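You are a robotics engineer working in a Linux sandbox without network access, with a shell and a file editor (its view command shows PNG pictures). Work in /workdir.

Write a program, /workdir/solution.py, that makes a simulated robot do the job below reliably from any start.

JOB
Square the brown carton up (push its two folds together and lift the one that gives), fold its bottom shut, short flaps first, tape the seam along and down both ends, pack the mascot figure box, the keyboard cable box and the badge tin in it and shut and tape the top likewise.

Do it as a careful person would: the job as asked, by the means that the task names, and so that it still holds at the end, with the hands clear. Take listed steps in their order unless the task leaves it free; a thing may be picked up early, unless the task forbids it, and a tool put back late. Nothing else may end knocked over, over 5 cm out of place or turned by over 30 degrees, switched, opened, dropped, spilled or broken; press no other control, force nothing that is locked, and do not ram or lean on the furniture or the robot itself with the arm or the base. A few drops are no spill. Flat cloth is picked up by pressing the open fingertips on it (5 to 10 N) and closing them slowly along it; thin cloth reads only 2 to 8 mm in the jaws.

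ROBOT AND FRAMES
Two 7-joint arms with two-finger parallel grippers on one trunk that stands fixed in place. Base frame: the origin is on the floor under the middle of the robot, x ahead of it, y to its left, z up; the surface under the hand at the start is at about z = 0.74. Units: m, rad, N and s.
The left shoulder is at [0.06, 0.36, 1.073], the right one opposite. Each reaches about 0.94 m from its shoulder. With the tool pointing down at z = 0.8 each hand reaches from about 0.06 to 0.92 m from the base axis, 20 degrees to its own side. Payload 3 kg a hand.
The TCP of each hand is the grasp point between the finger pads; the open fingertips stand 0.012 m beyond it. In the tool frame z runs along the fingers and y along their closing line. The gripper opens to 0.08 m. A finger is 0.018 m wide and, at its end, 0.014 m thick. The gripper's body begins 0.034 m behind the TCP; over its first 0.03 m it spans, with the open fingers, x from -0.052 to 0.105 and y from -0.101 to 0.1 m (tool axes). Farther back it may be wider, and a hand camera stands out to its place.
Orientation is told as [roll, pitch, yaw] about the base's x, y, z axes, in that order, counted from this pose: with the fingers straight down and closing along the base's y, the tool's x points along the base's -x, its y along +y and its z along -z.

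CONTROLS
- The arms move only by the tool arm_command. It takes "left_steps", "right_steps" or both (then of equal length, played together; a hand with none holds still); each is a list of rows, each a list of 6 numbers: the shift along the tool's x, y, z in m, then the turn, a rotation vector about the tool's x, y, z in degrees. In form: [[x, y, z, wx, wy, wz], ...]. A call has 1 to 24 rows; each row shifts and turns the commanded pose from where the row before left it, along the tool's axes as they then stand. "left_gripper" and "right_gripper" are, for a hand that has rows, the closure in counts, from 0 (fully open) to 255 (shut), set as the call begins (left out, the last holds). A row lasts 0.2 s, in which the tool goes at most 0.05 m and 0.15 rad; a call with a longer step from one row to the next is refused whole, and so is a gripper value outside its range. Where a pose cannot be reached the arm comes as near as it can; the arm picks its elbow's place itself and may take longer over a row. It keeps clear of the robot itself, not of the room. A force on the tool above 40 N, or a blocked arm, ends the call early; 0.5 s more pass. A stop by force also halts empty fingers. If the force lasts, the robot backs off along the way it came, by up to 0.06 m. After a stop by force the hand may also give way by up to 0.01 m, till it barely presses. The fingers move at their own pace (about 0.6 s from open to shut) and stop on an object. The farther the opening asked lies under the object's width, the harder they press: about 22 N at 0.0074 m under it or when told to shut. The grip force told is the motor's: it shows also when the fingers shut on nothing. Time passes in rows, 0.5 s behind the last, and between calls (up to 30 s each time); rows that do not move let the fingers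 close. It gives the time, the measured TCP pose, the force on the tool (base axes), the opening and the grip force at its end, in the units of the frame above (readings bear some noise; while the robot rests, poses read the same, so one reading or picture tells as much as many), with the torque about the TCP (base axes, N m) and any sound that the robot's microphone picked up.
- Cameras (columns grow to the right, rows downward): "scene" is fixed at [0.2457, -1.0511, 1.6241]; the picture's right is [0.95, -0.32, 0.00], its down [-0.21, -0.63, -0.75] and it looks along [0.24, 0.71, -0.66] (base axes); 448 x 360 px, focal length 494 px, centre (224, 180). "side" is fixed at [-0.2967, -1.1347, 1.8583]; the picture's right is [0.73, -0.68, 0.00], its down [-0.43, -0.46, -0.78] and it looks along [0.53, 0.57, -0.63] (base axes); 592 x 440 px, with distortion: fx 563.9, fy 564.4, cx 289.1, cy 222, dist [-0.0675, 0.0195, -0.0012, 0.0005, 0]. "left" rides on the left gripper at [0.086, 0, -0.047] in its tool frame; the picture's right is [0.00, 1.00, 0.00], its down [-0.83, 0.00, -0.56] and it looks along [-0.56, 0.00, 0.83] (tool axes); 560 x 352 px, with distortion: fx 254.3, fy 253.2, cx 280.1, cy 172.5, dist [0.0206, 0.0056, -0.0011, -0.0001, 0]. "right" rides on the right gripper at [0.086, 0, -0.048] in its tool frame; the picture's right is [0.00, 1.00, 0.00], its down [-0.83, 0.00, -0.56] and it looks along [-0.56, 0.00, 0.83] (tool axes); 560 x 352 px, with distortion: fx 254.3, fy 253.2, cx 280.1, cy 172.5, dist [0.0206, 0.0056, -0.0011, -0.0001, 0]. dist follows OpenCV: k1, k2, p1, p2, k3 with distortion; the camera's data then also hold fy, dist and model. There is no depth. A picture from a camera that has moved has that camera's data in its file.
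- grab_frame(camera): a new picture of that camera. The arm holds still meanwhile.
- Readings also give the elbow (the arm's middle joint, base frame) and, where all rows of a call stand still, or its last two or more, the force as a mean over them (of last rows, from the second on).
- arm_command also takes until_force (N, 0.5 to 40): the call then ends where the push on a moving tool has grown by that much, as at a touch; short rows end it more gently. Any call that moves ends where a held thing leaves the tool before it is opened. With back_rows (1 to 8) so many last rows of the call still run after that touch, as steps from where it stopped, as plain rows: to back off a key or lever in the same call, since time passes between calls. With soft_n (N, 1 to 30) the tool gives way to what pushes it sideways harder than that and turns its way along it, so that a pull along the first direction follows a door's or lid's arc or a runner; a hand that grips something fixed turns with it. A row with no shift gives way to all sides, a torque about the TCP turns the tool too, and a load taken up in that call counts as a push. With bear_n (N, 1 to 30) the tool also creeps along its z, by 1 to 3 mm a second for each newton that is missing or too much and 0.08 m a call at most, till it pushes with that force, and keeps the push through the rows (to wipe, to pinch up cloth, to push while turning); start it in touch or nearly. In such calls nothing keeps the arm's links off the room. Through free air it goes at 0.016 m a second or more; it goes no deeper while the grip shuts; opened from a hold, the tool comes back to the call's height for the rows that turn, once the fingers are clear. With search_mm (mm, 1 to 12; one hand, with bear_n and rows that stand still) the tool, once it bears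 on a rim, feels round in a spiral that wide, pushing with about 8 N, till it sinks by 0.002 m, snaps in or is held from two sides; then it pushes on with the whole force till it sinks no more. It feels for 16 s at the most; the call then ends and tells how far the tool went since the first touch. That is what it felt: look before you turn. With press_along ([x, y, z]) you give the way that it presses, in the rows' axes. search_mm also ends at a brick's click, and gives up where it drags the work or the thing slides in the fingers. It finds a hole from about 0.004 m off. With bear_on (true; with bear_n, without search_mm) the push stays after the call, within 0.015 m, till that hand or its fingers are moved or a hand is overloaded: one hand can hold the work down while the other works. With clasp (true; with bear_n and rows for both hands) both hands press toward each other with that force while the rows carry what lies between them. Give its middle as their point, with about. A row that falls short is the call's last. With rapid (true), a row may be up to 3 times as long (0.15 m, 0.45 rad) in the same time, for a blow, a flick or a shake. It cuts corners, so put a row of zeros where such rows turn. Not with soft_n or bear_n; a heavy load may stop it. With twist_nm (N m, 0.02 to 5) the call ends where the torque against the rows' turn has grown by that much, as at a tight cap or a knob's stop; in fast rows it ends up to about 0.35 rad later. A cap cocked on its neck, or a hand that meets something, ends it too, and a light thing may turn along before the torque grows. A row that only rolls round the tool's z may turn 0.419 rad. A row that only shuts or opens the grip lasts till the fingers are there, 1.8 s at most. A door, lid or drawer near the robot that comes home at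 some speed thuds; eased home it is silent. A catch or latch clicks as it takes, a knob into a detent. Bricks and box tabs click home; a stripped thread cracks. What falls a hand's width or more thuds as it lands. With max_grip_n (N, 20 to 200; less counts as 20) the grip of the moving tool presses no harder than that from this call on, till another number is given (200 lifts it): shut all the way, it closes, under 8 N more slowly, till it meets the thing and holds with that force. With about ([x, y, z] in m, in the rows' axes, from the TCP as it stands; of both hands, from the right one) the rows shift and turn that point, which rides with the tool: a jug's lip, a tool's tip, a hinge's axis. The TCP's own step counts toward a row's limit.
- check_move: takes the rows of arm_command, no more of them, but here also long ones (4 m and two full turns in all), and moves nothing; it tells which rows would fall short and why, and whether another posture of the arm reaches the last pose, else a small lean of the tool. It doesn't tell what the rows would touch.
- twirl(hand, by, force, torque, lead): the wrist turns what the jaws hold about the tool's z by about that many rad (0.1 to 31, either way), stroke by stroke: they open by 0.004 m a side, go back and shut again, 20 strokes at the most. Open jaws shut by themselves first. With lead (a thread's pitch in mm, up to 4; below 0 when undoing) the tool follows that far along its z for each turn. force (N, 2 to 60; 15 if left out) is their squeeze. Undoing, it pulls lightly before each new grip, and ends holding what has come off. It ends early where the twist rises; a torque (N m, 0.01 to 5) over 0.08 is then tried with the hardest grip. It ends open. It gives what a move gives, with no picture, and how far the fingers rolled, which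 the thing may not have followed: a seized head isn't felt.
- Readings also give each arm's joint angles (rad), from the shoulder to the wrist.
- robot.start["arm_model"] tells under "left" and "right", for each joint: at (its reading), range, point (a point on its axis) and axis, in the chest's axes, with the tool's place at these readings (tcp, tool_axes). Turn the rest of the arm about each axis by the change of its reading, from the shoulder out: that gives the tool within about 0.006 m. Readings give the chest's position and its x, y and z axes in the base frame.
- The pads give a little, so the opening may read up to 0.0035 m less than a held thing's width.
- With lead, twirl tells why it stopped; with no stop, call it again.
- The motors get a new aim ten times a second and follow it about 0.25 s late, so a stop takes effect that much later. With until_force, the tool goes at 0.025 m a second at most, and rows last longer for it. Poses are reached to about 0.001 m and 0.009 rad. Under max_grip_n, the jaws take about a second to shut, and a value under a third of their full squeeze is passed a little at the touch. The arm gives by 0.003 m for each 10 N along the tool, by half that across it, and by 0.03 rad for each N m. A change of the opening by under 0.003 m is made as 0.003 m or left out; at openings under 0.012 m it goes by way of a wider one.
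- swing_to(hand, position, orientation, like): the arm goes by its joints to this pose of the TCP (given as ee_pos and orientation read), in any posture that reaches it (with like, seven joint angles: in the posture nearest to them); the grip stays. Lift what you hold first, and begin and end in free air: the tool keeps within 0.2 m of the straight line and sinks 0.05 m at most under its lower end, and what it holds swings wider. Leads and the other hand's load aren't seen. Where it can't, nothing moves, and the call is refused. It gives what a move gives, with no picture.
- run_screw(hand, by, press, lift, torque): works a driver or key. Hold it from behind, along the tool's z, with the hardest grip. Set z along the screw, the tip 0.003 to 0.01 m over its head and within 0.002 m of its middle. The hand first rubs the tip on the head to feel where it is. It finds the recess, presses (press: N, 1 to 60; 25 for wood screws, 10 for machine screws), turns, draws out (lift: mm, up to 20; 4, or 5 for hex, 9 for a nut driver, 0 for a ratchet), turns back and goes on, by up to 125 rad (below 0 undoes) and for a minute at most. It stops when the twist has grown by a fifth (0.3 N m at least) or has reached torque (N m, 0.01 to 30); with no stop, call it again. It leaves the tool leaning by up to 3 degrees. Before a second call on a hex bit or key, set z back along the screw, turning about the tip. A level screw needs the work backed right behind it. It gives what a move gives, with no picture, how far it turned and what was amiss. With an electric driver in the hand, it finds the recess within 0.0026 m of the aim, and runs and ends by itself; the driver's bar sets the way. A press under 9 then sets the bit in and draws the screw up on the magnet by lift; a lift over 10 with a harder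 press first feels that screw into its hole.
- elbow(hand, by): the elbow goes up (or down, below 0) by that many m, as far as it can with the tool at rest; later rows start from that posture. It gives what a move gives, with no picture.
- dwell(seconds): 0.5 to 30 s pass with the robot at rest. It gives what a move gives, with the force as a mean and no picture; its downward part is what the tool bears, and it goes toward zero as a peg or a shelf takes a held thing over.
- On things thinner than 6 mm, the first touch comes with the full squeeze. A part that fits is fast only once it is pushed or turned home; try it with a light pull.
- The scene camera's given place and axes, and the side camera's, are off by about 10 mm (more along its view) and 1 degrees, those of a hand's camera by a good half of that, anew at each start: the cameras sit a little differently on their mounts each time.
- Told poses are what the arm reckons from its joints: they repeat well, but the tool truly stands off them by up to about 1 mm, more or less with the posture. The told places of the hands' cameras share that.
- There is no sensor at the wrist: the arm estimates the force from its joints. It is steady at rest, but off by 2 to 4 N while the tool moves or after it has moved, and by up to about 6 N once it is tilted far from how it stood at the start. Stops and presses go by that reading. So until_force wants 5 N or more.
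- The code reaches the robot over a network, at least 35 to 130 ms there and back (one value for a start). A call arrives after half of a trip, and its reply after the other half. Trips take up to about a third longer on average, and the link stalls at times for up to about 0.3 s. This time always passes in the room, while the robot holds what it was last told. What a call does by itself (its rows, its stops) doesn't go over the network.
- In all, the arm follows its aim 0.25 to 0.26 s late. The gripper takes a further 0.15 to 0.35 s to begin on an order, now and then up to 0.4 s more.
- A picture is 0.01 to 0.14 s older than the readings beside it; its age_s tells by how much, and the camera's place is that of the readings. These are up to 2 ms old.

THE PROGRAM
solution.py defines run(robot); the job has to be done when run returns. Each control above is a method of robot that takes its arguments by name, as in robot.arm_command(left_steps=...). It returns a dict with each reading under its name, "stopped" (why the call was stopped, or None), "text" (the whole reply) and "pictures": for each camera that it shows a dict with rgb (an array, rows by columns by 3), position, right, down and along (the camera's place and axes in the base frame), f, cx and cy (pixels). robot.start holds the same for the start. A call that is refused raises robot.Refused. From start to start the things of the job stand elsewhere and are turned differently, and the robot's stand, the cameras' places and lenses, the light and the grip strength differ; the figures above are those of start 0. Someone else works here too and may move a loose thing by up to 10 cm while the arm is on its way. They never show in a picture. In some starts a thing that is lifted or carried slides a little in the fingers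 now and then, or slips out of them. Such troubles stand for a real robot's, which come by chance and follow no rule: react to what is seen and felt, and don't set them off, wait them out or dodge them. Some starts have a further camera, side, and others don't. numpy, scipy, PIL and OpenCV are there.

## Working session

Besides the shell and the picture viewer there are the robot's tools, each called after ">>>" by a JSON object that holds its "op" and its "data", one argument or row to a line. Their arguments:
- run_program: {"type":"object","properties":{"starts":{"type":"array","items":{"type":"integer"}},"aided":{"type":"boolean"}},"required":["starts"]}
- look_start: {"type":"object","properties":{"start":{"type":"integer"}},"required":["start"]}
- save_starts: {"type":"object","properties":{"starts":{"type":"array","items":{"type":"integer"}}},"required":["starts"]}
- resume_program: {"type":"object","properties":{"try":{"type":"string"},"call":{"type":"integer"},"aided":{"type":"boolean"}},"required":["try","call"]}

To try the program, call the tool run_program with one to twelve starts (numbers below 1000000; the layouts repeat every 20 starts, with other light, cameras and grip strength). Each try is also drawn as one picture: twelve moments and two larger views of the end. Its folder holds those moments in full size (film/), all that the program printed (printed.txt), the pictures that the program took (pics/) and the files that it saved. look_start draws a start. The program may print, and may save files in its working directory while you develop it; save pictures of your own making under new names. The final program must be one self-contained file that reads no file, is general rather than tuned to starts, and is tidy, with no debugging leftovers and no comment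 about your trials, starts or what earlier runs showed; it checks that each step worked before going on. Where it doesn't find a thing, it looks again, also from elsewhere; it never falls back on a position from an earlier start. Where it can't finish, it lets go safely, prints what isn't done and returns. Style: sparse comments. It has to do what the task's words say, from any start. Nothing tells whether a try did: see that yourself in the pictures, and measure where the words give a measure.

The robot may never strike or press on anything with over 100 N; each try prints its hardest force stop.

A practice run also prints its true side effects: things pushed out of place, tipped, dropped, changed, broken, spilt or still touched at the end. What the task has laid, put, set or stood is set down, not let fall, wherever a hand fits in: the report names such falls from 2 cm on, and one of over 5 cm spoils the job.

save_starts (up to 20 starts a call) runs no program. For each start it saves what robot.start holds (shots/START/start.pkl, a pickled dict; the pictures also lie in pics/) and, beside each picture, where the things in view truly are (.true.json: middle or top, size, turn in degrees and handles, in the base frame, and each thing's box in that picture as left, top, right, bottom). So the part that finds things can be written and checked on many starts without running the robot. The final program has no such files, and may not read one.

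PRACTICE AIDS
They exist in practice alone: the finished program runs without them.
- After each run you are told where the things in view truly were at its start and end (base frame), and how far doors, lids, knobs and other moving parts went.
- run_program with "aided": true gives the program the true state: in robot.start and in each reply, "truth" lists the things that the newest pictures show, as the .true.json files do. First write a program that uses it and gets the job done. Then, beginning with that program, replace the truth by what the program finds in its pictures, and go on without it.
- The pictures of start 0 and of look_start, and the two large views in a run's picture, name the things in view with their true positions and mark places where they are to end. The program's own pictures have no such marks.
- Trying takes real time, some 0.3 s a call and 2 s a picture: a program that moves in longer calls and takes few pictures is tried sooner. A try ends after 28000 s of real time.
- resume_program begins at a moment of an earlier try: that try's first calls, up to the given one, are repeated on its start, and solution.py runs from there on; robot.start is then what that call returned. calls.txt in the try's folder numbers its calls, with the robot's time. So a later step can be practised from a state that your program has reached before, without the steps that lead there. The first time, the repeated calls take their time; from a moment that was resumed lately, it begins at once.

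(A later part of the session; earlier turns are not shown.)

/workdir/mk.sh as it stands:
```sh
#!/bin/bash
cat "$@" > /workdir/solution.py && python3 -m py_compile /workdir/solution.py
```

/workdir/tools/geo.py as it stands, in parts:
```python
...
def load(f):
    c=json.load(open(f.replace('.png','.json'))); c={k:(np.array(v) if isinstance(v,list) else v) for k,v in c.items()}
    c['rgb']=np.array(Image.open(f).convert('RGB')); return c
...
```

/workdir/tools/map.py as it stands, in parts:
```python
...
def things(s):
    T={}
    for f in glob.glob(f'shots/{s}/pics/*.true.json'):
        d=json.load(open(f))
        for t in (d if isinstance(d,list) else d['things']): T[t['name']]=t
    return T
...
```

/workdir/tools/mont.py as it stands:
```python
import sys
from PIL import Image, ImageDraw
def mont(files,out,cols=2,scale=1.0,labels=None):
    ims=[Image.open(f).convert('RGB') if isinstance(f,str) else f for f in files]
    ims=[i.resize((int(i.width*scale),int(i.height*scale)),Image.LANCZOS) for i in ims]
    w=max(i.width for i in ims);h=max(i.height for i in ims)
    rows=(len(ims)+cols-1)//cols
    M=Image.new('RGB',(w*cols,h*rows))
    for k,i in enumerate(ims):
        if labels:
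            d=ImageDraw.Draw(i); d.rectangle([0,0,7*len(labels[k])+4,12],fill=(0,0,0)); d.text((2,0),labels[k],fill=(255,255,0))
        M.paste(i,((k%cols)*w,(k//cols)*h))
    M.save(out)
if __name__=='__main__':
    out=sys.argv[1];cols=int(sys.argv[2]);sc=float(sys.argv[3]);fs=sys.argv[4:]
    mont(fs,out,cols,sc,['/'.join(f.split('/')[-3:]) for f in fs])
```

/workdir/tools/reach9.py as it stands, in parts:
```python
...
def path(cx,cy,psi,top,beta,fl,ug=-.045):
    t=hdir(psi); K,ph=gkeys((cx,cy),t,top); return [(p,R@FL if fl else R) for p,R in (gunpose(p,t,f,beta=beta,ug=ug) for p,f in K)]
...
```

```bash
cd /workdir; for f in e25 e26 e21 e22 e23; do echo "#### $f"; cat exp/$f.py; done; cat tools/geo.py tools/last.py tools/map.py
```

```text
#### e25
def run(robot):
    b = Bot(robot)
    C=V(0.4165,-0.1495,0.919); psi=250; e=hdir(psi); n=np.cross(Z,e)
    at=lambda s,h,y=0:C+s*e+h*Z+y*n
    G=Gun(b,at(-.07,.007),psi,-10); b.cmd['right']=G.pose(G.st)
    B=np.array([e,n,Z])
    def rep(t):
        p,R=b.pose('right'); r=p+R@V(-0.1865,-0.033,0); pc,Rc=b.cmd['right']; c=b.truth['brown carton']
        print(t,(B@(r-C)*1000).round(),'dR',np.degrees(B@Rot.from_matrix(R@Rc.T).as_rotvec()).round(1),'F',(B@b.force('right')).round(),'C',(B@(V(*c['centre'])-C)*1000).round(),c['yaw'],b.last.get('heard',''))
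    b.go(left=(b.cmd['left'][0]+.12*Z+.05*Y,None)); b.pic('scene'); rep('0')
    G.to([*at(.04,.007),None,15],step=.012); rep('mid')
    G.to([*at(.095,.007),None,45],step=.012); rep('edge')
    G.to(*[[*at(.1085+.010*np.sin(x),-.002+.010*np.cos(x)),None,60] for x in (0,.4,.8,1.2,1.57)],step=.006); rep('corner')
    G.to([*at(.1175,-.04),None,60],step=.008); rep('down')
    G.to([*at(.1165,-.075),None,60],step=.008); rep('down'); b.pic('scene')
    for f in (52,46,40,34):
        G.to([*at(.1165,-.075),None,f]); rep(f)
        if 'snap' in str(b.last.get('heard')): break
    G.to([*at(.15,-.075),None,None],step=.008); rep('off'); cart(b)
    G.to([*at(.2,.03,.05),None,15],step=.02); b.pic('scene'); rep('away')
    u=hdir(0); v=np.cross(Z,u); p=V(0.513,-0.494,0.767)-0.045*u-0.016*v; R=down(0)
    b.go(right=[(p+.25*Z,R),(p+.02*Z,R)],step=.03,turn=.1); b.go(right=(p,R),step=.005); b.grip(right=90,n=3); b.go(right=(p+.28*Z,R)); gun(b); b.pic('scene'); b.pic('side'); cart(b); b.info(q=True)
#### e26
def run(robot):
    b = Bot(robot); BE,UG=-16,-.052
    def gp(C,psi,s,h,f): t=hdir(psi); return gunpose(C+s*t+h*Z,t,f,UG,BE)
    C=V(.56,-.16,.919); b.pic('right')
    b.swing('left',V(.5,.2,1.15),down(-60),like=[0,0,0,2.2,0,1,0]); b.info('l',q=True,hands='l')
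    b.swing('right',*gp(C,70,-.15,.07,-10),like=[-1.04,-1.0,1.24,2.8,-2.55,.75,.7]); b.info('use',q=True,hands='r'); b.pic('side'); b.pic('right'); b.pic('scene'); gun(b)
    K=[(-.15,0,-25),(-.135,-.05,-45),(-.117,0,-45),(-.105,.01,-30),(-.07,.01,-15),(0,.01,0),(.095,.01,30),(.117,0,54),(.117,-.07,54),(.117,-.07,36),(.16,-.07,36),(.17,.08,36)]
    for cx,cy,psi in ((.52,-.08,84),(.52,-.14,80),(.56,-.16,82),(.56,-.16,76),(.56,-.16,70),(.6,-.15,76),(.6,-.1,82)):
      for top in (.919,.848):
        P=[gp(V(cx,cy,top),psi,*k) for k in K]
        o=robot.check_move(right_steps=b.rows('right',P)); print(cx,cy,psi,top,o['text'][:150])
#### e21
def run(robot):
    b = Bot(robot)
    C=V(0.4165,-0.1495,0.919); psi=250; e=hdir(psi); n=np.cross(Z,e)
    at=lambda s,h,y=0:C+s*e+h*Z+y*n
    G=Gun(b,at(-.135,-.05),psi,-20); b.cmd['right']=G.pose(G.st)
    b.go(left=(b.cmd['left'][0]-.006*Z,None),step=.003)
    def rep(t):
        p,R=b.pose('right'); r=p+R@V(-0.1865,-0.033,0); print(t,((r-C)@e*1000).round(1),((r-C)[2]*1000).round(1),'Fe',(b.force('right')@e).round(1),b.force('right')[2],b.force('left'),b.last['text'].split('\n')[-1][:30]*('heard' in b.last['text']))
    G.to([*at(-.13,-.08),None,-20]); rep('free')
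    G.to([*at(-.114,-.08),None,None],step=.003); rep('wall')
    G.to([*at(-.114,-.06),None,None],step=.006); rep('a')
    G.to([*at(-.114,-.06),None,-35],[*at(-.114,-.035),None,None],step=.006); rep('b')
    G.to([*at(-.114,-.035),None,-48],[*at(-.114,-.002),None,None],step=.006); rep('c'); cart(b)
    G.to(*[[*at(-.1085-.006*np.cos(x),-.002+.009*np.sin(x)),None,-48+15*x] for x in (.4,.8,1.2,1.57)],[*at(-.07,.007),None,-10],step=.006); rep('top')
    p=b.cmd['left'][0]
    b.go(left=[(p+.02*Z,None),(p+.03*Z-.13*n-.03*e,None)])
    b.go(left=cam_pose(at(-.24,.03,-.15),at(-.11,-.04),e-n)); b.pic('left')
#### e22
def run(robot):
    b = Bot(robot)
    C=V(0.4165,-0.1495,0.919); psi=250; e=hdir(psi); n=np.cross(Z,e)
    at=lambda s,h,y=0:C+s*e+h*Z+y*n
    G=Gun(b,at(-.135,-.05),psi,-20); b.cmd['right']=G.pose(G.st)
    b.go(left=(b.cmd['left'][0]-.004*Z,None),step=.003)
    def rep(t):
        p,R=b.pose('right'); r=p+R@V(-0.1865,-0.033,0); print(t,((r-C)@e*1000).round(1),((r-C)[2]*1000).round(1),'Fe',(b.force('right')@e).round(1),b.force('right')[2],b.force('left'),b.last['text'].split('\n')[-1][:30]*('heard' in b.last['text']))
    G.to([*at(-.13,-.055),None,-50]); rep('free')
    G.to([*at(-.114,-.055),None,None],step=.004); rep('wall')
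    G.to([*at(-.114,-.002),None,None],step=.008); rep('c')
    G.to(*[[*at(-.1085-.006*np.cos(x),-.002+.009*np.sin(x)),None,-50+15*x] for x in (.4,.8,1.2,1.57)],[*at(-.07,.007),None,-10],step=.008); rep('top'); cart(b)
    p=b.cmd['left'][0]
    b.go(left=[(p+.02*Z,None),(p+.04*Z-.13*n-.03*e,None)])
    G.to([*at(.04,.007),None,20],[*at(.095,.007),None,50],step=.012); rep('edge'); cart(b)
    RD=lean(rot(Z,-15)@-n,45,-1); both=lambda h:touch(at(-.02,h),Z,RD)
    b.go(left=[(b.cmd['left'][0]+.03*Z,RD),both(.05),both(.004)]); b.go(left=both(-.007),step=.003); rep('hold')
    G.to(*[[*at(.1085+.005*np.sin(x),-.002+.009*np.cos(x)),None,60] for x in (0,.4,.8,1.2,1.57)],step=.006); rep('corner')
    G.to([*at(.1135,-.078),None,60],step=.008); rep('down'); b.pic('scene')
    G.to([*at(.1145,-.078),None,48]); rep('48')
    G.to([*at(.1165,-.078),None,38]); rep('38')
    G.to([*at(.15,-.078),None,38],step=.008); rep('off'); cart(b)
    G.to([*at(.2,.03,.05),None,15],step=.02); b.pic('scene'); gun(b)
    p=b.cmd['left'][0]
    b.go(left=[(p+.02*Z,None),(p+.04*Z-.13*n-.03*e,None),cam_pose(at(-.24,.03,-.15),at(-.11,-.04),e-n)]); b.pic('left'); cart(b)
    u=hdir(0); v=np.cross(Z,u); p=V(0.513,-0.494,0.767)-0.045*u-0.016*v; R=down(0)
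    b.go(right=[(p+.25*Z,R),(p+.02*Z,R)],step=.03,turn=.1); b.go(right=(p,R),step=.005); b.grip(right=90,n=3); b.go(right=(p+.2*Z,R)); gun(b); b.pic('scene'); b.pic('side'); cart(b); b.info(q=True)
#### e23
def run(robot):
    b = Bot(robot)
    C=V(0.4165,-0.1495,0.919); psi=250; e=hdir(psi); n=np.cross(Z,e)
    at=lambda s,h,y=0:C+s*e+h*Z+y*n
    G=Gun(b,at(-.135,-.05),psi,-20); b.cmd['right']=G.pose(G.st)
    b.go(left=(b.cmd['left'][0]-.004*Z,None),step=.003)
    B=np.array([e,n,Z])
    def rep(t):
        p,R=b.pose('right'); r=p+R@V(-0.1865,-0.033,0); pc,Rc=b.cmd['right']
        print(t,(B@(r-C)*1000).round(),'dp',(B@(p-pc)*1000).round(),'dR',np.degrees(B@Rot.from_matrix(R@Rc.T).as_rotvec()).round(1),'F',(B@b.force('right')).round(),'M',(B@V(*b.last['right_wrist_torque'])).round(1),'w',b.last['right_width'],'L',(B@b.force('left')).round(),b.last['text'].split('\n')[-1][7:30]*('heard' in b.last['text']))
    G.to([*at(-.13,-.055),None,-50]); rep('free')
    G.to([*at(-.116,-.055),None,None],step=.004); rep('wall')
    G.to([*at(-.116,-.002),None,None],step=.008); rep('c')
    for x in (.5,1,1.57): G.to([*at(-.1085-.008*np.cos(x),-.002+.010*np.sin(x)),None,-50+15*x],step=.008); rep('k')
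    G.to([*at(-.09,.008),None,-20],step=.008); rep('top')
    G.to([*at(-.07,.008),None,-10],step=.008); rep('top'); cart(b); gun(b); b.info(q=True); b.pic('side'); b.pic('right');b.pic('left')
    b.grip(5,right=255); rep('wait')
import json, numpy as np, cv2
from PIL import Image, ImageDraw
def load(f):
    c=json.load(open(f.replace('.png','.json'))); c={k:(np.array(v) if isinstance(v,list) else v) for k,v in c.items()}
    c['rgb']=np.array(Image.open(f).convert('RGB')); return c
def proj(c,P):
    P=np.asarray(P,float); d=P-c['position']
    z=d@c['along']; x=d@c['right']/z; y=d@c['down']/z
    if 'dist' in c:
        k1,k2,p1,p2,k3=c['dist']; r2=x*x+y*y; s=1+k1*r2+k2*r2**2+k3*r2**3
        x,y=x*s+2*p1*x*y+p2*(r2+2*x*x), y*s+p1*(r2+2*y*y)+2*p2*x*y
    return np.stack([c['f']*x+c['cx'],c.get('fy',c['f'])*y+c['cy']],-1)
def ortho(c,o,u,v,ur,vr,res=0.0005,grid=0.01):
    us=np.arange(ur[0],ur[1],res); vs=np.arange(vr[1],vr[0],-res)
    U,Vv=np.meshgrid(us,vs); P=o+U[...,None]*u+Vv[...,None]*v
    m=proj(c,P).astype(np.float32)
    im=Image.fromarray(cv2.remap(c['rgb'],m[...,0],m[...,1],cv2.INTER_CUBIC)); d=ImageDraw.Draw(im,'RGBA')
    if grid:
        for k in range(int(np.ceil(ur[0]/grid)),int(ur[1]/grid)+1):
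            x=(k*grid-ur[0])/res; d.line([x,0,x,im.height],fill=(0,255,255,130 if k%5==0 else 45)); 
            if k%2==0: d.text((x+1,0),str(round(k*grid*1000)),fill=(0,0,255))
        for k in range(int(np.ceil(vr[0]/grid)),int(vr[1]/grid)+1):
            y=(vr[1]-k*grid)/res; d.line([0,y,im.width,y],fill=(0,255,255,130 if k%5==0 else 45)); 
            if k%2==0: d.text((0,y),str(round(k*grid*1000)),fill=(0,0,255))
    return im
import sys,glob,os; sys.path.insert(0,'tools')
from mont import mont
from PIL import Image
# last.py n cols scale [filter] [run]
n,cols,sc=int(sys.argv[1]),int(sys.argv[2]),float(sys.argv[3]); flt=sys.argv[4] if len(sys.argv)>4 else ''
run=sorted(glob.glob('runs/'+(sys.argv[5] if len(sys.argv)>5 else '')+'*'))[-1]
fs=sorted(f for f in glob.glob(run+'/pics/*.png') if flt in os.path.basename(f))[-n:]
ims=[Image.open(f).convert('RGB').rotate(180) if ('left' in f or 'right' in f) else Image.open(f).convert('RGB') for f in fs]
mont(ims,'v/a.png',cols,sc,[f.split('/')[-1] for f in fs])
import json,glob,numpy as np
from PIL import Image,ImageDraw
def things(s):
    T={}
    for f in glob.glob(f'shots/{s}/pics/*.true.json'):
        d=json.load(open(f))
        for t in (d if isinstance(d,list) else d['things']): T[t['name']]=t
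    return T
if __name__=='__main__':
  S=230;W=int(1.4*S);H=int(1.0*S)
  M=Image.new('RGB',(W*4,H*5),'white')
  for s in range(20):
    im=Image.new('RGB',(W,H),'white');d=ImageDraw.Draw(im)
    px=lambda p:((0.6-p[1])*S,(1.05-p[0])*S)
    for x in np.arange(0.1,1.05,0.1): d.line([px((x,0.6)),px((x,-0.8))],fill=(225,225,225)); d.text(px((x,0.6)),f'{x:.1f}',fill='gray')
    for y in np.arange(-0.8,0.61,0.2): d.line([px((0,y)),px((1.05,y))],fill=(225,225,225) if abs(y)>.01 else 'gray')
    T=things(s)
    for n,t in T.items():
        if n.startswith('brown carton') and 'inside' not in n: continue
        if 'inside' in n:
            a=np.radians(t['yaw']);A=np.array([np.cos(a),np.sin(a)]);B=np.array([-A[1],A[0]]);c=np.array(t['top'][:2])+.045*B
            P=[c+u*A+v*B for u,v in((-.105,-.125),(.255,-.125),(.255,.125),(-.105,.125))];col='brown'
        else:
            c=np.array(t.get('centre',t.get('top'))[:2]);sz=t.get('size',[.02,.02]);a=np.radians(t.get('yaw',0));A=np.array([np.cos(a),np.sin(a)]);B=np.array([-A[1],A[0]])
            P=[c+u*sz[0]/2*A+v*sz[1]/2*B for u,v in((-1,-1),(1,-1),(1,1),(-1,1))]
            col='red' if 'gun' in n else 'blue' if 'leaflet' in n else 'green' if any(k in n for k in('prize','mascot','cable box','tin')) else 'gray'
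        d.polygon([px(p) for p in P],outline=col)
    d.text((W-20,2),str(s),fill='black');d.rectangle([0,0,W-1,H-1],outline='black')
    M.paste(im,((s%4)*W,(s//4)*H))
  M.save('v/a.png')
```

```bash
cd /workdir; cat tools/ba0.py exp/kin.py; python3 -c "
import json
t=json.load(open('shots/8/pics/000_side.true.json')) if False else None
import glob
print(glob.glob('shots/8/*'),glob.glob('shots/8/*/*'))
"
```

```text
import sys,glob; sys.path.insert(0,'tools')
from geo import *
from scipy.spatial.transform import Rotation as Rot
from scipy.optimize import least_squares
np.set_printoptions(precision=4,suppress=True,linewidth=160)
def K(c): return np.array([[c['f'],0,c['cx']],[0,c['fy'],c['cy']],[0,0,1]])
def axes(c): return Rot.from_matrix(np.column_stack([c['right'],c['down'],c['along']])).as_matrix()
def calib(cs,verbose=True):
    sift=cv2.SIFT_create(contrastThreshold=0.015); F=[]
    for c in cs:
        g=cv2.cvtColor(c['rgb'],cv2.COLOR_RGB2GRAY); m=np.full(g.shape,255,np.uint8); m[260:,:215]=0; m[260:,375:]=0
        k,d=sift.detectAndCompute(g,m); p=np.array([q.pt for q in k])
        n=cv2.undistortPoints(p[:,None]+0.25,K(c),c['dist'])[:,0]; F.append((np.c_[n,np.ones(len(n))],d))
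    M=[]
    for i in range(len(cs)):
        for j in range(i):
            mm=[a for a,b in cv2.BFMatcher().knnMatch(F[i][1],F[j][1],k=2) if a.distance<.75*b.distance]
            for a in mm: M.append((i,j,F[i][0][a.queryIdx],F[j][0][a.trainIdx]))
    I=np.array([m[0] for m in M]);J=np.array([m[1] for m in M]);A=np.array([m[2] for m in M]);B=np.array([m[3] for m in M])
    Rs=np.array([axes(c) for c in cs]);Ps=np.array([c['position'] for c in cs])
    def res(x):
        R=Rs@Rot.from_rotvec(x[:3]).as_matrix(); P=Ps+Rs@x[3:6]
        a=np.einsum('nij,nj->ni',R[I],A);b=np.einsum('nij,nj->ni',R[J],B);t=P[I]-P[J]
        t=t/np.linalg.norm(t,axis=1)[:,None]
        na=np.cross(t,a);nb=np.cross(t,b)
        return 254*np.sum(na*b,1)/np.sqrt(np.sum(na*na,1)+np.sum(nb*nb,1))
    x=np.zeros(6)
    for s in (3,1,.5):
        x=least_squares(lambda x:np.r_[res(x),x[:3]/.02,x[3:]/.01],x,loss='cauchy',f_scale=s,x_scale=.01).x
    r=res(x); ok=abs(r)<1.5
    if verbose: print(len(r),ok.sum(),r[ok].std(),np.degrees(x[:3]),x[3:]*1000,[(i,j,int((ok&(I==i)&(J==j)).sum())) for i in range(len(cs)) for j in range(i) if (ok&(I==i)&(J==j)).sum()>5])
    return x
def fix(c,x):
    c=dict(c);R=axes(c);c['position']=c['position']+R@x[3:6];R=R@Rot.from_rotvec(x[:3]).as_matrix()
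    c['right'],c['down'],c['along']=R.T;return c
if __name__=='__main__':
    from mont import mont
    d='runs/002_start0/pics/'
    cs={k:load(d+f'{k:03d}_right.png') for k in (0,3,5,8,10,12,15,17,20)}
    x=calib(list(cs.values())); np.save('v/x0.npy',x)
    cs={k:fix(c,x) for k,c in cs.items()}
    a=np.radians(10); u=np.array([np.cos(a),np.sin(a),0]); v=np.array([-np.sin(a),np.cos(a),0])
    ims=[ortho(cs[10],np.array([.535,-.525,.795]),u,v,(-.17,.17),(-.08,.08),0.0004),
    ortho(cs[15],np.array([.535,-.525,.784]),u,v,(-.17,.17),(-.08,.08),0.0004)]
    for k in (10,12,17,20): ims.append(ortho(cs[k],np.array([.535,-.525,.795]),u,v,(.04,.176),(-.07,-0.006),0.00016))
    mont(ims,'v/a.png',2)
def spin(axis, ang):
    return Rot.from_rotvec(np.asarray(ang)[..., None] * axis).as_matrix()
def turn_between(w, u, v):
    return np.arctan2(np.cross(u, v) @ w, (u * v).sum(-1) - (u @ w) * (v @ w))
def two_turns(w1, w2, u, v, sign):
    """Angles about w1 and w2 that take u to v (w2 first)."""
    k, n = w1 @ w2, np.cross(w1, w2)
    a = (k * (u @ w2) - v @ w1) / (k * k - 1); b = (k * (v @ w1) - u @ w2) / (k * k - 1)
    g = ((u * u).sum(-1) - a * a - b * b - 2 * a * b * k) / (n @ n)
    m = a[:, None] * w1 + b[:, None] * w2 + sign * np.sqrt(np.abs(g))[:, None] * n
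    return turn_between(w1, m, v), turn_between(w2, u, m), g >= 0
class Arm:
    def __init__(s, start, hand):
        m = start['arm_model'][hand]
        C = np.array(start['chest axes'], float).T; o = np.array(start['chest position'], float)
        s.at = np.array(m['at']); s.lo, s.hi = np.array(m['range']).T
        s.pt = np.array(m['point']) @ C.T + o
        s.ax = np.array([unit(C @ a) for a in np.array(m['axis'])])
        s.tcp = C @ m['tcp'] + o
        s.R = Rot.from_matrix(C @ np.array(m['tool_axes']).T).as_matrix()
    def fk(s, q):
        R, t, pts = np.eye(3), np.zeros(3), []
        for i, d in enumerate(q - s.at):
            pts.append(R @ s.pt[i] + t)
            R = R @ spin(s.ax[i], d)
            t = pts[-1] - R @ s.pt[i]
        return R @ s.tcp + t, R @ s.R, np.array(pts)
    def margin(s, q): return np.minimum(q - s.lo, s.hi - q)
    def postures(s, p, R, n=230):
        """All joint solutions within the limits, sampled over the last joint."""
        ax, S, E, W, F = s.ax, s.pt[1], s.pt[3], s.pt[5], s.pt[6]
        d7 = np.linspace(s.lo[6], s.hi[6], n) - s.at[6]
        Rt = R @ s.R.T
        G = Rt @ spin(ax[6], -d7)
        Wn = p + Rt @ (F - s.tcp) + G @ (W - F)
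        u, v = (x - ax[3] * (x @ ax[3]) for x in (W - E, S - E))
        c = (u @ u + v @ v - ((Wn - S) ** 2).sum(-1)) / (2 * np.linalg.norm(u) * np.linalg.norm(v))
        mid = turn_between(ax[3], u, v)
        d4 = mid + np.sign(-mid) * np.arccos(np.clip(c, -1, 1))
        R4 = spin(ax[3], d4); out = []
        for s1 in (1, -1):
            d5, d6, ok = two_turns(ax[4], ax[5], np.einsum('nji,nj->ni', G, S - Wn), (S - E) @ R4 + E - W, s1)
            M = G @ (R4 @ spin(ax[4], d5) @ spin(ax[5], d6)).transpose(0, 2, 1)
            for s2 in (1, -1):
                d1, d2, ok2 = two_turns(ax[0], ax[1], np.tile(ax[2], (n, 1)), M @ ax[2], s2)
                N = (spin(ax[0], d1) @ spin(ax[1], d2)).transpose(0, 2, 1) @ M
                d3 = turn_between(ax[2], np.tile(ax[3], (n, 1)), N @ ax[3])
                q = np.column_stack([d1, d2, d3, d4, d5, d6, d7]) + s.at
                mid7 = (s.lo + s.hi) / 2
                q = (q - mid7 + np.pi) % (2 * np.pi) - np.pi + mid7
                out.append(q[ok & ok2 & (np.abs(c) <= 1) & (s.margin(q).min(1) >= 0)])
        return np.vstack(out)
    def route(s, poses, q0=None, jump=0.45):
        """The joint path along the poses that keeps farthest from the limits."""
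        Q, back = [], []
        for k, (p, R) in enumerate(poses):
            q = s.postures(p, R)
            if not len(q): return -1 + k / len(poses), None
            m = s.margin(q).min(1)
            if k == 0: score = m if q0 is None else np.where(np.abs(q - q0).max(1) < jump, m, -9)
            else:
                D = np.abs(q[:, None] - Q[-1][None]).max(2)
                c = np.where(D < jump, score[None] - 0.01 * D, -9); back.append(c.argmax(1)); score = np.minimum(c.max(1), m)
            if score.max() < -1: return -1 + k / len(poses), None
            Q.append(q)
        i = score.argmax(); best = score[i]; path = [Q[-1][i]]
        for q, b in zip(Q[-2::-1], back[::-1]): i = b[i]; path.append(q[i])
        return best, np.array(path[::-1])
['shots/8/start.pkl', 'shots/8/pics'] ['shots/8/pics/000_scene.png', 'shots/8/pics/000_left.json', 'shots/8/pics/000_left.png', 'shots/8/pics/000_side.true.json', 'shots/8/pics/000_scene.json', 'shots/8/pics/000_scene.true.json', 'shots/8/pics/000_right.true.json', 'shots/8/pics/000_right.png', 'shots/8/pics/000_left.true.json', 'shots/8/pics/000_side.json', 'shots/8/pics/000_right.json', 'shots/8/pics/000_side.png']
```

```bash
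cd /workdir; python3 -c "
import sys; sys.path.insert(0,'tools')
from map import things
T=things(8)
for n,t in T.items(): print(n,{k:v for k,v in t.items() if k not in('name','box')})
"; python3 tools/map.py
```

```text
mascot figure box {'centre': [0.667, 0.139, 0.767], 'size': [0.11, 0.052, 0.042], 'yaw': -80.0, 'tilt': 0, 'foot_top_z': [0.746, 0.788]}
brown carton inside {'top': [0.367, -0.13, 0.818], 'size': [0.198, 0.138], 'yaw': -76.0}
keyboard cable box {'centre': [0.573, 0.13, 0.762], 'size': [0.1, 0.05, 0.032], 'yaw': -84.0, 'tilt': 0, 'foot_top_z': [0.746, 0.778]}
badge tin {'centre': [0.478, 0.12, 0.761], 'size': [0.054, 0.054, 0.03], 'yaw': -84.0, 'tilt': 0, 'foot_top_z': [0.746, 0.776]}
prize board {'centre': [0.573, 0.13, 0.743], 'size': [0.15, 0.3, 0.006], 'yaw': -84.0, 'tilt': 0, 'foot_top_z': [0.74, 0.746]}
brown carton back top flap {'centre': [0.533, -0.243, 0.751], 'handles': [[0.562, -0.235, 0.751]], 'moves': 'turns', 'axis': [-0.24, 0.97, 0.0], 'pivot': [0.496, -0.252, 0.751], 'now': 0.0, 'shut_open': [90.0, 0.0]}
brown carton back wall {'centre': [0.447, -0.264, 0.751], 'moves': 'turns', 'axis': [-0.97, -0.24, 0.0], 'pivot': [0.472, -0.366, 0.749], 'now': 178.0, 'shut_open': [90.0, 0.0]}
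brown carton left top flap {'centre': [0.485, -0.069, 0.748], 'handles': [[0.514, -0.062, 0.748]], 'moves': 'turns', 'axis': [-0.24, 0.97, -0.03], 'pivot': [0.448, -0.078, 0.748], 'now': 0.0, 'shut_open': [90.0, 0.0]}
purple lead {'centre': [0.605, 0.345, 0.743], 'corners': [[0.584, 0.462, 0.745], [0.586, 0.247, 0.742], [0.62, 0.244, 0.742], [0.626, 0.462, 0.745]], 'top_z': 0.746}
brown carton front top flap {'centre': [0.496, -0.097, 0.742], 'handles': [[0.525, -0.09, 0.742]], 'moves': 'turns', 'axis': [0.24, -0.97, 0.0], 'pivot': [0.459, -0.107, 0.742], 'now': 0.0, 'shut_open': [90.0, 0.0]}
brown carton back bottom flap {'centre': [0.361, -0.286, 0.751], 'handles': [[0.34, -0.326, 0.751]], 'moves': 'turns', 'axis': [0.24, -0.97, 0.0], 'pivot': [0.398, -0.277, 0.751], 'now': 0.0, 'shut_open': [90.0, 0.0]}
brown carton right bottom flap {'centre': [0.372, -0.314, 0.744], 'handles': [[0.337, -0.298, 0.744]], 'moves': 'turns', 'axis': [-0.24, 0.97, -0.03], 'pivot': [0.409, -0.305, 0.744], 'now': -0.0, 'shut_open': [90.0, 0.0]}
brown carton left wall {'centre': [0.403, -0.09, 0.748], 'moves': 'turns', 'axis': [-0.97, -0.24, 0.0], 'pivot': [0.421, -0.162, 0.749], 'now': 2.0, 'shut_open': [90.0, 0.0]}
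blue lead {'centre': [0.684, 0.345, 0.743], 'corners': [[0.664, 0.462, 0.747], [0.664, 0.245, 0.742], [0.701, 0.248, 0.742], [0.706, 0.462, 0.747]], 'top_z': 0.747}
red tape gun {'centre': [0.513, -0.494, 0.769], 'size': [0.307, 0.125, 0.058], 'yaw': 0.0, 'tilt': 0, 'foot_top_z': [0.74, 0.798], 'handles': [[0.419, -0.511, 0.769]]}
carton leaflet {'centre': [0.805, -0.258, 0.873], 'size': [0.42, 0.193, 0.265], 'yaw': -87.0, 'tilt': 0, 'foot_top_z': [0.74, 1.005]}
```

View /workdir/v/a.png

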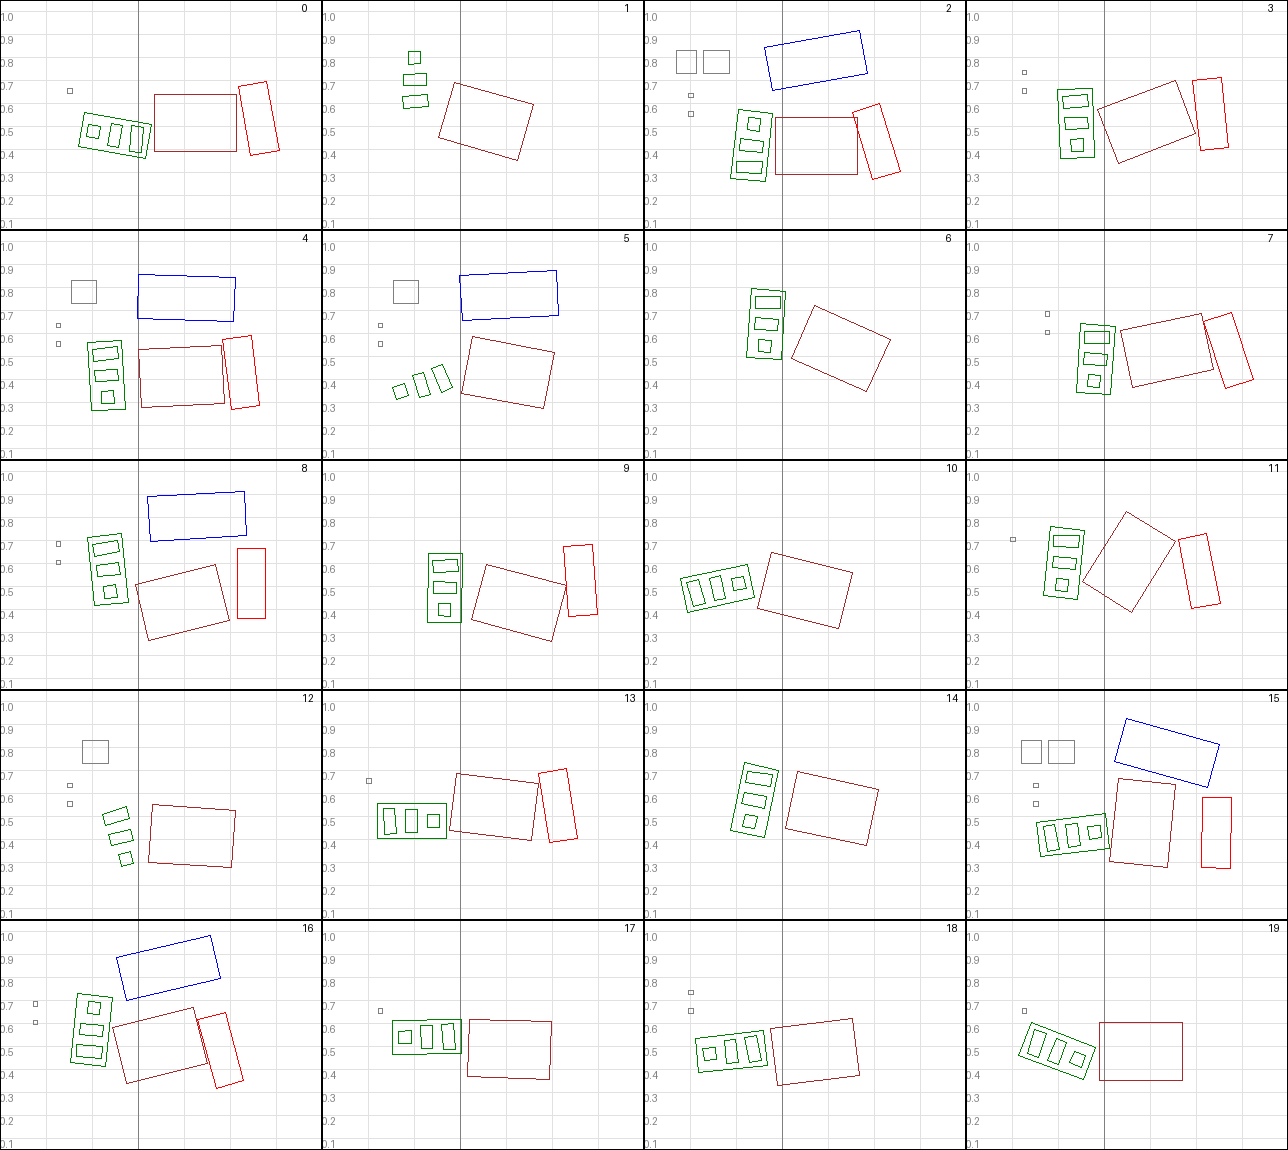

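View /workdir/shots/8/pics/000_side.png

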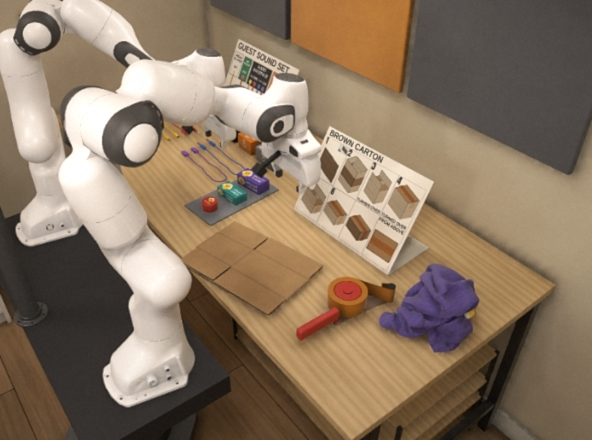

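```bash
cd /workdir; mkdir -p src
cat > src/base.py <<'E'
"""Squares a flat carton up, shuts and tapes its bottom, packs three things, shuts and tapes its top."""
import cv2
import numpy as np
from scipy.optimize import least_squares
from scipy.spatial.transform import Rotation

X, Y, Z = np.eye(3)
HANDS = ('left', 'right')
SIDE = {'left': 1, 'right': -1}
DOWN = np.diag([-1.0, 1.0, -1.0])
TIP = 0.012
OPEN, SHUT = 0, 255
EASY_POSTURE = (0, 0, 0, 2.2, 0, 1, 0)


class Trouble(Exception):
    pass


# ---------------------------------------------------------------- geometry

def vec(*values):
    return np.array(values, float)


def unit(v):
    return v / np.linalg.norm(v)


def cos(deg):
    return np.cos(np.radians(deg))


def sin(deg):
    return np.sin(np.radians(deg))


def rot(axis, deg):
    return Rotation.from_rotvec(unit(axis) * np.radians(deg)).as_matrix()


def heading(deg):
    return vec(cos(deg), sin(deg), 0)


def bearing(v):
    return np.degrees(np.arctan2(v[1], v[0]))


def wrap(deg, period=360):
    return (deg + period / 2) % period - period / 2


def frame(z, x=None, y=None):
    z = unit(z)
    x = unit(np.cross(y, z) if x is None else x - z * (x @ z))
    return np.column_stack([x, np.cross(z, x), z])


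def down(yaw=0):
    return rot(Z, yaw) @ DOWN


def lean(toward, deg, camera=1):
    """Tool pointing down, its wrist leaning `toward`; the camera on that side (1) or opposite (-1)."""
    return frame(-cos(deg) * Z - sin(deg) * toward, x=camera * (cos(deg) * toward - sin(deg) * Z))


def touching(point, normal, R):
    """Pose in which the fingertips' foremost edge lies on a surface."""
    return point - R @ vec(-0.009 * np.clip(8 * normal @ R[:, 0], -1, 1), 0, TIP), R


def shifted(pose, by):
    return pose[0] + by, pose[1]


def between(a, b, n):
    turn = Rotation.from_matrix(a[1].T @ b[1]).as_rotvec()
    return [(a[0] + (b[0] - a[0]) * k, a[1] @ Rotation.from_rotvec(turn * k).as_matrix())
            for k in np.arange(1, n + 1) / n]


def ramp(keys, steps):
    """Rows of numbers through the keys, no column changing by more than its step."""
    keys = np.array(keys, float)
    out = [keys[0]]
    for a, b in zip(keys, keys[1:]):
        n = max(1, int(np.ceil(np.max(np.abs(b - a) / steps))))
        out += [a + (b - a) * k / n for k in range(1, n + 1)]
    return out


def counts(opening):
    return int(round(255 * (1 - opening / 0.08)))


# ---------------------------------------------------------------- the arms

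class Arms:
    def __init__(self, robot):
        self.robot = robot
        self.now = robot.start
        self.heard = ''
        self.aim = {h: self.pose(h) for h in HANDS}

    def pose(self, hand):
        R = Rotation.from_euler('xyz', self.now[hand + '_orientation']).as_matrix() @ DOWN
        return vec(*self.now[hand + '_ee_pos']), R

    def force(self, hand):
        return vec(*self.now[hand + '_force'])

    def width(self, hand):
        return self.now[hand + '_width']

    def call(self, name, **args):
        reply = getattr(self.robot, name)(**args)
        if 'left_ee_pos' in reply:
            self.now = reply
        self.heard += str(reply.get('heard', ''))
        return reply

    def rows(self, start, poses):
        out = []
        for (p0, R0), (p1, R1) in zip([start] + poses, poses):
            turn = Rotation.from_matrix(R0.T @ R1).as_rotvec(degrees=True)
            out.append([float(v) for v in np.r_[R0.T @ (p1 - p0), turn]])
        return out

    def move(self, step=0.045, grip=None, must=True, left=None, right=None, **options):
        """Takes the hands together through their poses; tells whether they got to the end."""
        goals = {h: g if isinstance(g, list) else [g] for h, g in zip(HANDS, (left, right)) if g is not None}
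        paths = {h: [self.aim[h]] for h in goals}
        for k in range(max(map(len, goals.values()))):
            legs = {h: (paths[h][-1], g[min(k, len(g) - 1)]) for h, g in goals.items()}
            n = max(max(np.linalg.norm(b[0] - a[0]) / step, Rotation.from_matrix(a[1].T @ b[1]).magnitude() / 0.14)
                    for a, b in legs.values())
            for h, (a, b) in legs.items():
                paths[h] += between(a, b, max(1, int(np.ceil(n - 1e-6))))
        for i in range(1, len(next(iter(paths.values()))), 24):
            args = {h + '_steps': self.rows(p[i - 1], p[i:i + 24]) for h, p in paths.items()}
            args.update({h + '_gripper': g for h, g in (grip or {}).items()})
            reply = self.call('arm_command', **args, **options)
            why = reply['stopped'] or next((k for k in reply if 'out of reach' in k), None)
            for h, p in paths.items():
                self.aim[h] = self.pose(h) if why else p[i:i + 24][-1]
            if why and must:
                raise Trouble(why)
            if why:
                return False
        return True

    def grip(self, **closure):
        self.move(grip=closure, **{h: [self.aim[h]] * 2 for h in closure})

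    def shift(self, step=0.045, **by):
        return self.move(step, **{h: shifted(self.aim[h], d) for h, d in by.items()})

    def swing(self, hand, pose, like=EASY_POSTURE):
        angles = Rotation.from_matrix(pose[1] @ DOWN).as_euler('xyz')
        reply = self.call('swing_to', hand=hand, position=[float(v) for v in pose[0]],
                          orientation=[float(v) for v in angles], like=[float(v) for v in like])
        self.aim[hand] = self.pose(hand) if reply['stopped'] else pose
        if reply['stopped']:
            raise Trouble(reply['stopped'])
E
cat > src/dev.py <<'E'


# ================================================================ DEV ONLY
import json
np.set_printoptions(precision=3, suppress=True, linewidth=170)
TRUTH = {}
_log = open('truth.jsonl', 'w')
_call = Arms.call
def _take(o, name=''):
    tr = o.get('truth')
    if isinstance(tr, dict): tr = tr.get('things', tr)
    for t in tr or []: TRUTH[t['name']] = dict(t, t=o.get('t'))
    if name == 'grab_frame': _log.write(json.dumps({'t': o.get('t'), 'things': tr}) + '\n'); _log.flush()
def _dev_call(self, name, **args):
    o = _call(self, name, **args); _take(o, name); self.n = getattr(self, 'n', 0) + 1
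    return o
Arms.call = _dev_call
def pic(A, *cams):
    for c in cams:
        if c in A.robot.start.get('pictures', {}) or c != 'side':
            try: A.call('grab_frame', camera=c)
            except A.robot.Refused: pass
def T(n): return TRUTH['brown carton' + (' ' + n if n else '')]
def cart():
    s = ' '.join(f"{n[13:].replace(' flap','').replace(' bottom','B').replace(' top','T').replace(' wall','W')}={t['now']:.0f}" for n, t in sorted(TRUTH.items()) if 'now' in t and n.startswith('brown'))
    c = TRUTH.get('brown carton', {})
    return f"C{c.get('centre')} {c.get('yaw')} {c.get('tilt')} {s}"
def say(A, tag, q=False, c=True):
    print(f"[{tag}] t={A.now['t']:.0f} F", A.force('left').round(), A.force('right').round(), cart() if c else '')
    if q: print('     q', *(vec(*A.now[h + '_joint angles']).round(2) for h in HANDS))
E
cat > exp/f1.py <<'E'
def flip_poses(c, e, size, grasp, kappa, to):
    """c: floor point under the clasp point"""
    f = np.cross(e, Z)
    def hands(P, turn, gap):
        K = rot(-e, turn - kappa)
        return {h: touching(P + s * (0.1086 + gap) * e, s * e, K @ lean(s * e, 57, -1)) for h, s in SIDE.items()}
    return hands
def quarter(A, c, e, corners, h0, kappa, to):
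    f = np.cross(e, Z)
    def hands(P, turn, gap):
        K = rot(-e, turn - kappa)
        return {h: touching(P + s * (0.1086 + gap) * e, s * e, K @ lean(s * e, 57, -1)) for h, s in SIDE.items()}
    def play(S, **kw): A.move(**{h: [s[h] for s in S] for h in HANDS}, **kw)
    P = c + (0.74 + h0) * Z
    depth = lambda t: max(-(a * sin(t) + b * cos(t)) for a, b in corners)
    play([hands(P + 0.10 * Z, 0, 0.035), hands(P, 0, 0.025)], grip={h: counts(0.03) for h in HANDS}); say(A, 'beside', q=True); pic(A, 'side')
    play([hands(P, 0, 0.004), hands(P, 0, -0.0035)], step=0.005); say(A, 'clasp')
    S = [hands(P + 0.012 * Z, 0, -0.0035)]
    for t in range(6, 91, 6):
        k = min(1, t / 45)
        S.append(hands(c + (to - c) * k + (0.74 + depth(t) + 0.012) * Z, t, -0.0035))
    play(S, step=0.03); say(A, 'turned', q=True); pic(A, 'side')
    Q = to + (0.74 + depth(90)) * Z
    play([hands(Q, 90, -0.0035), hands(Q, 90, 0.004)], step=0.004); say(A, 'set')
    play([hands(Q, 90, 0.03), hands(Q + 0.12 * Z, 90, 0.045)]); pic(A, 'side'); say(A, 'off')
def run(robot):
    A = Arms(robot); _take(robot.start)
    C = vec(0.420, -0.131, 0); e = heading(72); f = np.cross(e, Z)
    for h, s in SIDE.items():
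        A.swing(h, (vec(0.45, -0.15 + s * 0.3, 1.12), down(0)))
    A.move(left=(A.aim['left'][0], down(70)), right=(A.aim['right'][0], down(-100))); pic(A, 'side'); say(A, 'home', q=True)
    W = 0.0786
    to = vec(0.42, -0.19, 0)
    quarter(A, C + 0.035 * f, e, [(a - 0.035, b - 0.127) for a in (-W, W) for b in (0, 0.18)], 0.127, 35, to)
    back = to - 0.053 * f
    quarter(A, back + 0.07 * f, e, [(a - 0.07, b - W - 0.04) for a in (0, 0.18) for b in (0, 2 * W)], W + 0.04, 58, to - 0.0 * f)
    for n, t in TRUTH.items():
        if 'brown' in n: print(n[6:], t.get('centre', t.get('top')), t.get('pivot', ''), t.get('size', ''))
    pic(A, 'scene')
E
./mk.sh src/base.py src/dev.py exp/f1.py; python3 -c "import solution"; rm -f truth.jsonl
```

```text
(no output)
```

>>> {"op": "resume_program", "data": {
  "try": "035_start8",
  "call": 131,
  "aided": true
}}

```text
start 8: the program crashed; ended at 229 s after 13 calls; force stops 0; side effects: none; picture: runs/038_start8/film.png
truly, at the start (base frame, m): mascot figure box middle [0.667, 0.139, 0.767], turned -80.0 degrees; brown carton inside top [0.367, -0.13, 0.818], turned -76.0 degrees; keyboard cable box middle [0.573, 0.13, 0.762], turned -84.0 degrees; badge tin middle [0.478, 0.12, 0.761], turned -84.0 degrees; prize board middle [0.573, 0.13, 0.743], turned -84.0 degrees; brown carton back top flap middle [0.533, -0.243, 0.751], turned to 0.0 degrees (shut 90.0, open 0.0); brown carton back wall middle [0.447, -0.264, 0.751], turned to 178.0 degrees (shut 90.0, open 0.0); brown carton left top flap middle [0.485, -0.069, 0.748], turned to 0.0 degrees (shut 90.0, open 0.0); purple lead middle [0.605, 0.345, 0.743]; brown carton front top flap middle [0.496, -0.097, 0.742], turned to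 0.0 degrees (shut 90.0, open 0.0); brown carton back bottom flap middle [0.361, -0.286, 0.751], turned to 0.0 degrees (shut 90.0, open 0.0); brown carton right bottom flap middle [0.372, -0.314, 0.744], turned to -0.0 degrees (shut 90.0, open 0.0); brown carton left wall middle [0.403, -0.09, 0.748], turned to 2.0 degrees (shut 90.0, open 0.0); blue lead middle [0.684, 0.345, 0.743]; red tape gun middle [0.513, -0.494, 0.769], turned 0.0 degrees; carton leaflet middle [0.805, -0.258, 0.873], turned -87.0 degrees
truly, at the end (base frame, m): brown carton middle [0.327, -0.161, 0.866], turned -107.0 degrees; mascot figure box middle [0.667, 0.139, 0.767], turned -80.0 degrees; brown carton inside top [0.401, -0.183, 0.911], turned -107.0 degrees; keyboard cable box middle [0.573, 0.13, 0.762], turned -84.0 degrees; badge tin middle [0.478, 0.12, 0.761], turned -84.0 degrees; brown carton right bottom flap middle [0.381, -0.25, 0.913], turned to 89.9 degrees (shut 90.0, open 0.0); brown carton left bottom flap middle [0.42, -0.118, 0.913], turned to 89.9 degrees (shut 90.0, open 0.0); brown carton right wall middle [0.37, -0.287, 0.866], turned to 88.9 degrees (shut 90.0, open 0.0); brown carton left wall middle [0.431, -0.082, 0.866], turned to 88.9 degrees (shut 90.0, open 0.0); brown carton back bottom flap middle [0.437, -0.197, 0.917], turned to 90.2 degrees (shut 90.0, open 0.0); brown carton front bottom flap middle [0.364, -0.172, 0.917], turned to 90.2 degrees (shut 90.0, open 0.0); brown carton right top flap middle [0.37, -0.287, 0.782], turned to -0.0 degrees (shut 90.0, open 0.0); brown carton left top flap middle [0.431, -0.082, 0.782], turned to 0.0 degrees (shut 90.0, open 0.0); brown carton back wall middle [0.474, -0.208, 0.866], turned to 91.1 degrees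 (shut 90.0, open 0.0); brown carton front top flap middle [0.327, -0.161, 0.778], turned to -0.9 degrees (shut 90.0, open 0.0); red tape gun middle [0.514, -0.492, 0.769], turned 0.0 degrees
truly, parts that move: brown carton back top flap turns from 90 (shut) to 0 (open) degrees: 0 at the start, 0 to 1.4 on the way, 1.4 at the end; brown carton back wall turns from 90 (shut) to 0 (open) degrees: 178 at the start, 91.1 to 178 on the way, 91.1 at the end; brown carton left top flap turns from 90 (shut) to 0 (open) degrees: 0 at the start, 0 to 0 on the way, 0 at the end; brown carton front top flap turns from 90 (shut) to 0 (open) degrees: 0 at the start, -1 to 1.4 on the way, -0.9 at the end; brown carton back bottom flap turns from 90 (shut) to 0 (open) degrees: 0 at the start, 0 to 90.3 on the way, 90.2 at the end; brown carton right bottom flap turns from 90 (shut) to 0 (open) degrees: -0 at the start, -0 to 90 on the way, 89.9 at the end; brown carton left wall turns from 90 (shut) to 0 (open) degrees: 2 at the start, 2 to 88.9 on the way, 88.9 at the end; brown carton left bottom flap turns from 90 (shut) to 0 (open) degrees: 90 at the start, 89.9 to 90 on the way, 89.9 at the end
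 -0.] [1. 0. 0.] C[0.347, -0.108, 0.866] -108.0 90 backB=90 backT=1 backW=91 frontB=90 frontT=1 leftB=90 leftT=0 leftW=89 rightB=90 rightT=-0 rightW=89
     q [-0.15 -0.42  0.57  2.31  0.24  1.21  1.51] [-0.58 -0.51  0.3   2.43  0.16  1.21  1.38]
[beside] t=215 F [-2.  2. -1.] [2. 2. 2.] C[0.347, -0.108, 0.866] -108.0 90 backB=90 backT=1 backW=91 frontB=90 frontT=1 leftB=90 leftT=0 leftW=89 rightB=90 rightT=-0 rightW=89
     q [-0.1   0.68  0.56  1.95  0.81  1.13  1.44] [-0.39  0.17  0.17  2.66  1.16  1.19  1.04]
[clasp] t=217 F [-0.  9. -2.] [-2. -7.  2.] C[0.346, -0.107, 0.866] -107.0 90 backB=90 backT=1 backW=91 frontB=90 frontT=1 leftB=90 leftT=0 leftW=89 rightB=90 rightT=-0 rightW=89
[turned] t=222 F [1. 6. 1.] [-1. -7.  2.] C[0.327, -0.159, 0.866] -107.0 90 backB=90 backT=1 backW=91 frontB=90 frontT=-1 leftB=90 leftT=0 leftW=89 rightB=90 rightT=-0 rightW=89
     q [-0.1   0.6   0.78  2.26  2.18  0.67 -0.94] [ 1.45 -0.07 -1.76  3.03  2.04  1.14 -0.98]
[set] t=223 F [-2. -2. -1.] [ 3.  1. -0.] C[0.327, -0.161, 0.866] -107.0 90 backB=90 backT=1 backW=91 frontB=90 frontT=-1 leftB=90 leftT=0 leftW=89 rightB=90 rightT=-0 rightW=89
[off] t=227 F [-2. -1.  0.] [ 3.  1. -2.] C[0.327, -0.161, 0.866] -107.0 90 backB=90 backT=1 backW=91 frontB=90 frontT=-1 leftB=90 leftT=0 leftW=89 rightB=90 rightT=-0 rightW=89
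Traceback (most recent call last):
  File "solution.py", line 232, in run
    quarter(A, back + 0.07 * f, e, [(a - 0.07, b - W - 0.04) for a in (0, 0.18) for b in (0, 2 * W)], W + 0.04, 58, to - 0.0 * f)
    ~~~~~~~^^^^^^^^^^^^^^^^^^^^^^^^^^^^^^^^^^^^^^^^^^^^^^^^^^^^^^^^^^^^^^^^^^^^^^^^^^^^^^^^^^^^^^^^^^^^^^^^^^^^^^^^^^^^^^^^^^^^^^
  File "solution.py", line 212, in quarter
    play([hands(P + 0.10 * Z, 0, 0.035), hands(P, 0, 0.025)], grip={h: counts(0.03) for h in HANDS}); say(A, 'beside', q=True); pic(A, 'side')
    ~~~~^^^^^^^^^^^^^^^^^^^^^^^^^^^^^^^^^^^^^^^^^^^^^^^^^^^^^^^^^^^^^^^^^^^^^^^^^^^^^^^^^^^^^^^^^^^^
  File "solution.py", line 209, in play
    def play(S, **kw): A.move(**{h: [s[h] for s in S] for h in HANDS}, **kw)
                       ~~~~~~^^^^^^^^^^^^^^^^^^^^^^^^^^^^^^^^^^^^^^^^^^^^^^^
  File "solution.py", line 149, in move
    raise Trouble(why)
<run_path>.Trouble: right hand out of reach, approached as far as the arm can
```

```bash
cd /workdir; python3 tools/last.py 4 2 1 side; cat runs/038_start8/printed.txt | cut -c1-150 | head -5; python3 - <<'E'
import json
for l in open('/workdir/runs/038_start8/truth.jsonl'):
    d=json.loads(l); print(d['t'],[(t['centre'],t['yaw'],t['tilt']) for t in d['things'] if t['name']=='brown carton'])
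E
```

```text
[home] t=212 F [-2. -0. -0.] [1. 0. 0.] C[0.347, -0.108, 0.866] -108.0 90 backB=90 backT=1 backW=91 frontB=90 frontT=1 leftB=90 leftT=0 leftW=89 right
     q [-0.15 -0.42  0.57  2.31  0.24  1.21  1.51] [-0.58 -0.51  0.3   2.43  0.16  1.21  1.38]
[beside] t=215 F [-2.  2. -1.] [2. 2. 2.] C[0.347, -0.108, 0.866] -108.0 90 backB=90 backT=1 backW=91 frontB=90 frontT=1 leftB=90 leftT=0 leftW=89 rig
     q [-0.1   0.68  0.56  1.95  0.81  1.13  1.44] [-0.39  0.17  0.17  2.66  1.16  1.19  1.04]
[clasp] t=217 F [-0.  9. -2.] [-2. -7.  2.] C[0.346, -0.107, 0.866] -107.0 90 backB=90 backT=1 backW=91 frontB=90 frontT=1 leftB=90 leftT=0 leftW=89 r
None [([0.347, -0.108, 0.866], -108.0, 90)]
None [([0.347, -0.108, 0.866], -108.0, 90)]
None [([0.327, -0.159, 0.866], -107.0, 90)]
None [([0.327, -0.161, 0.866], -107.0, 90)]
```

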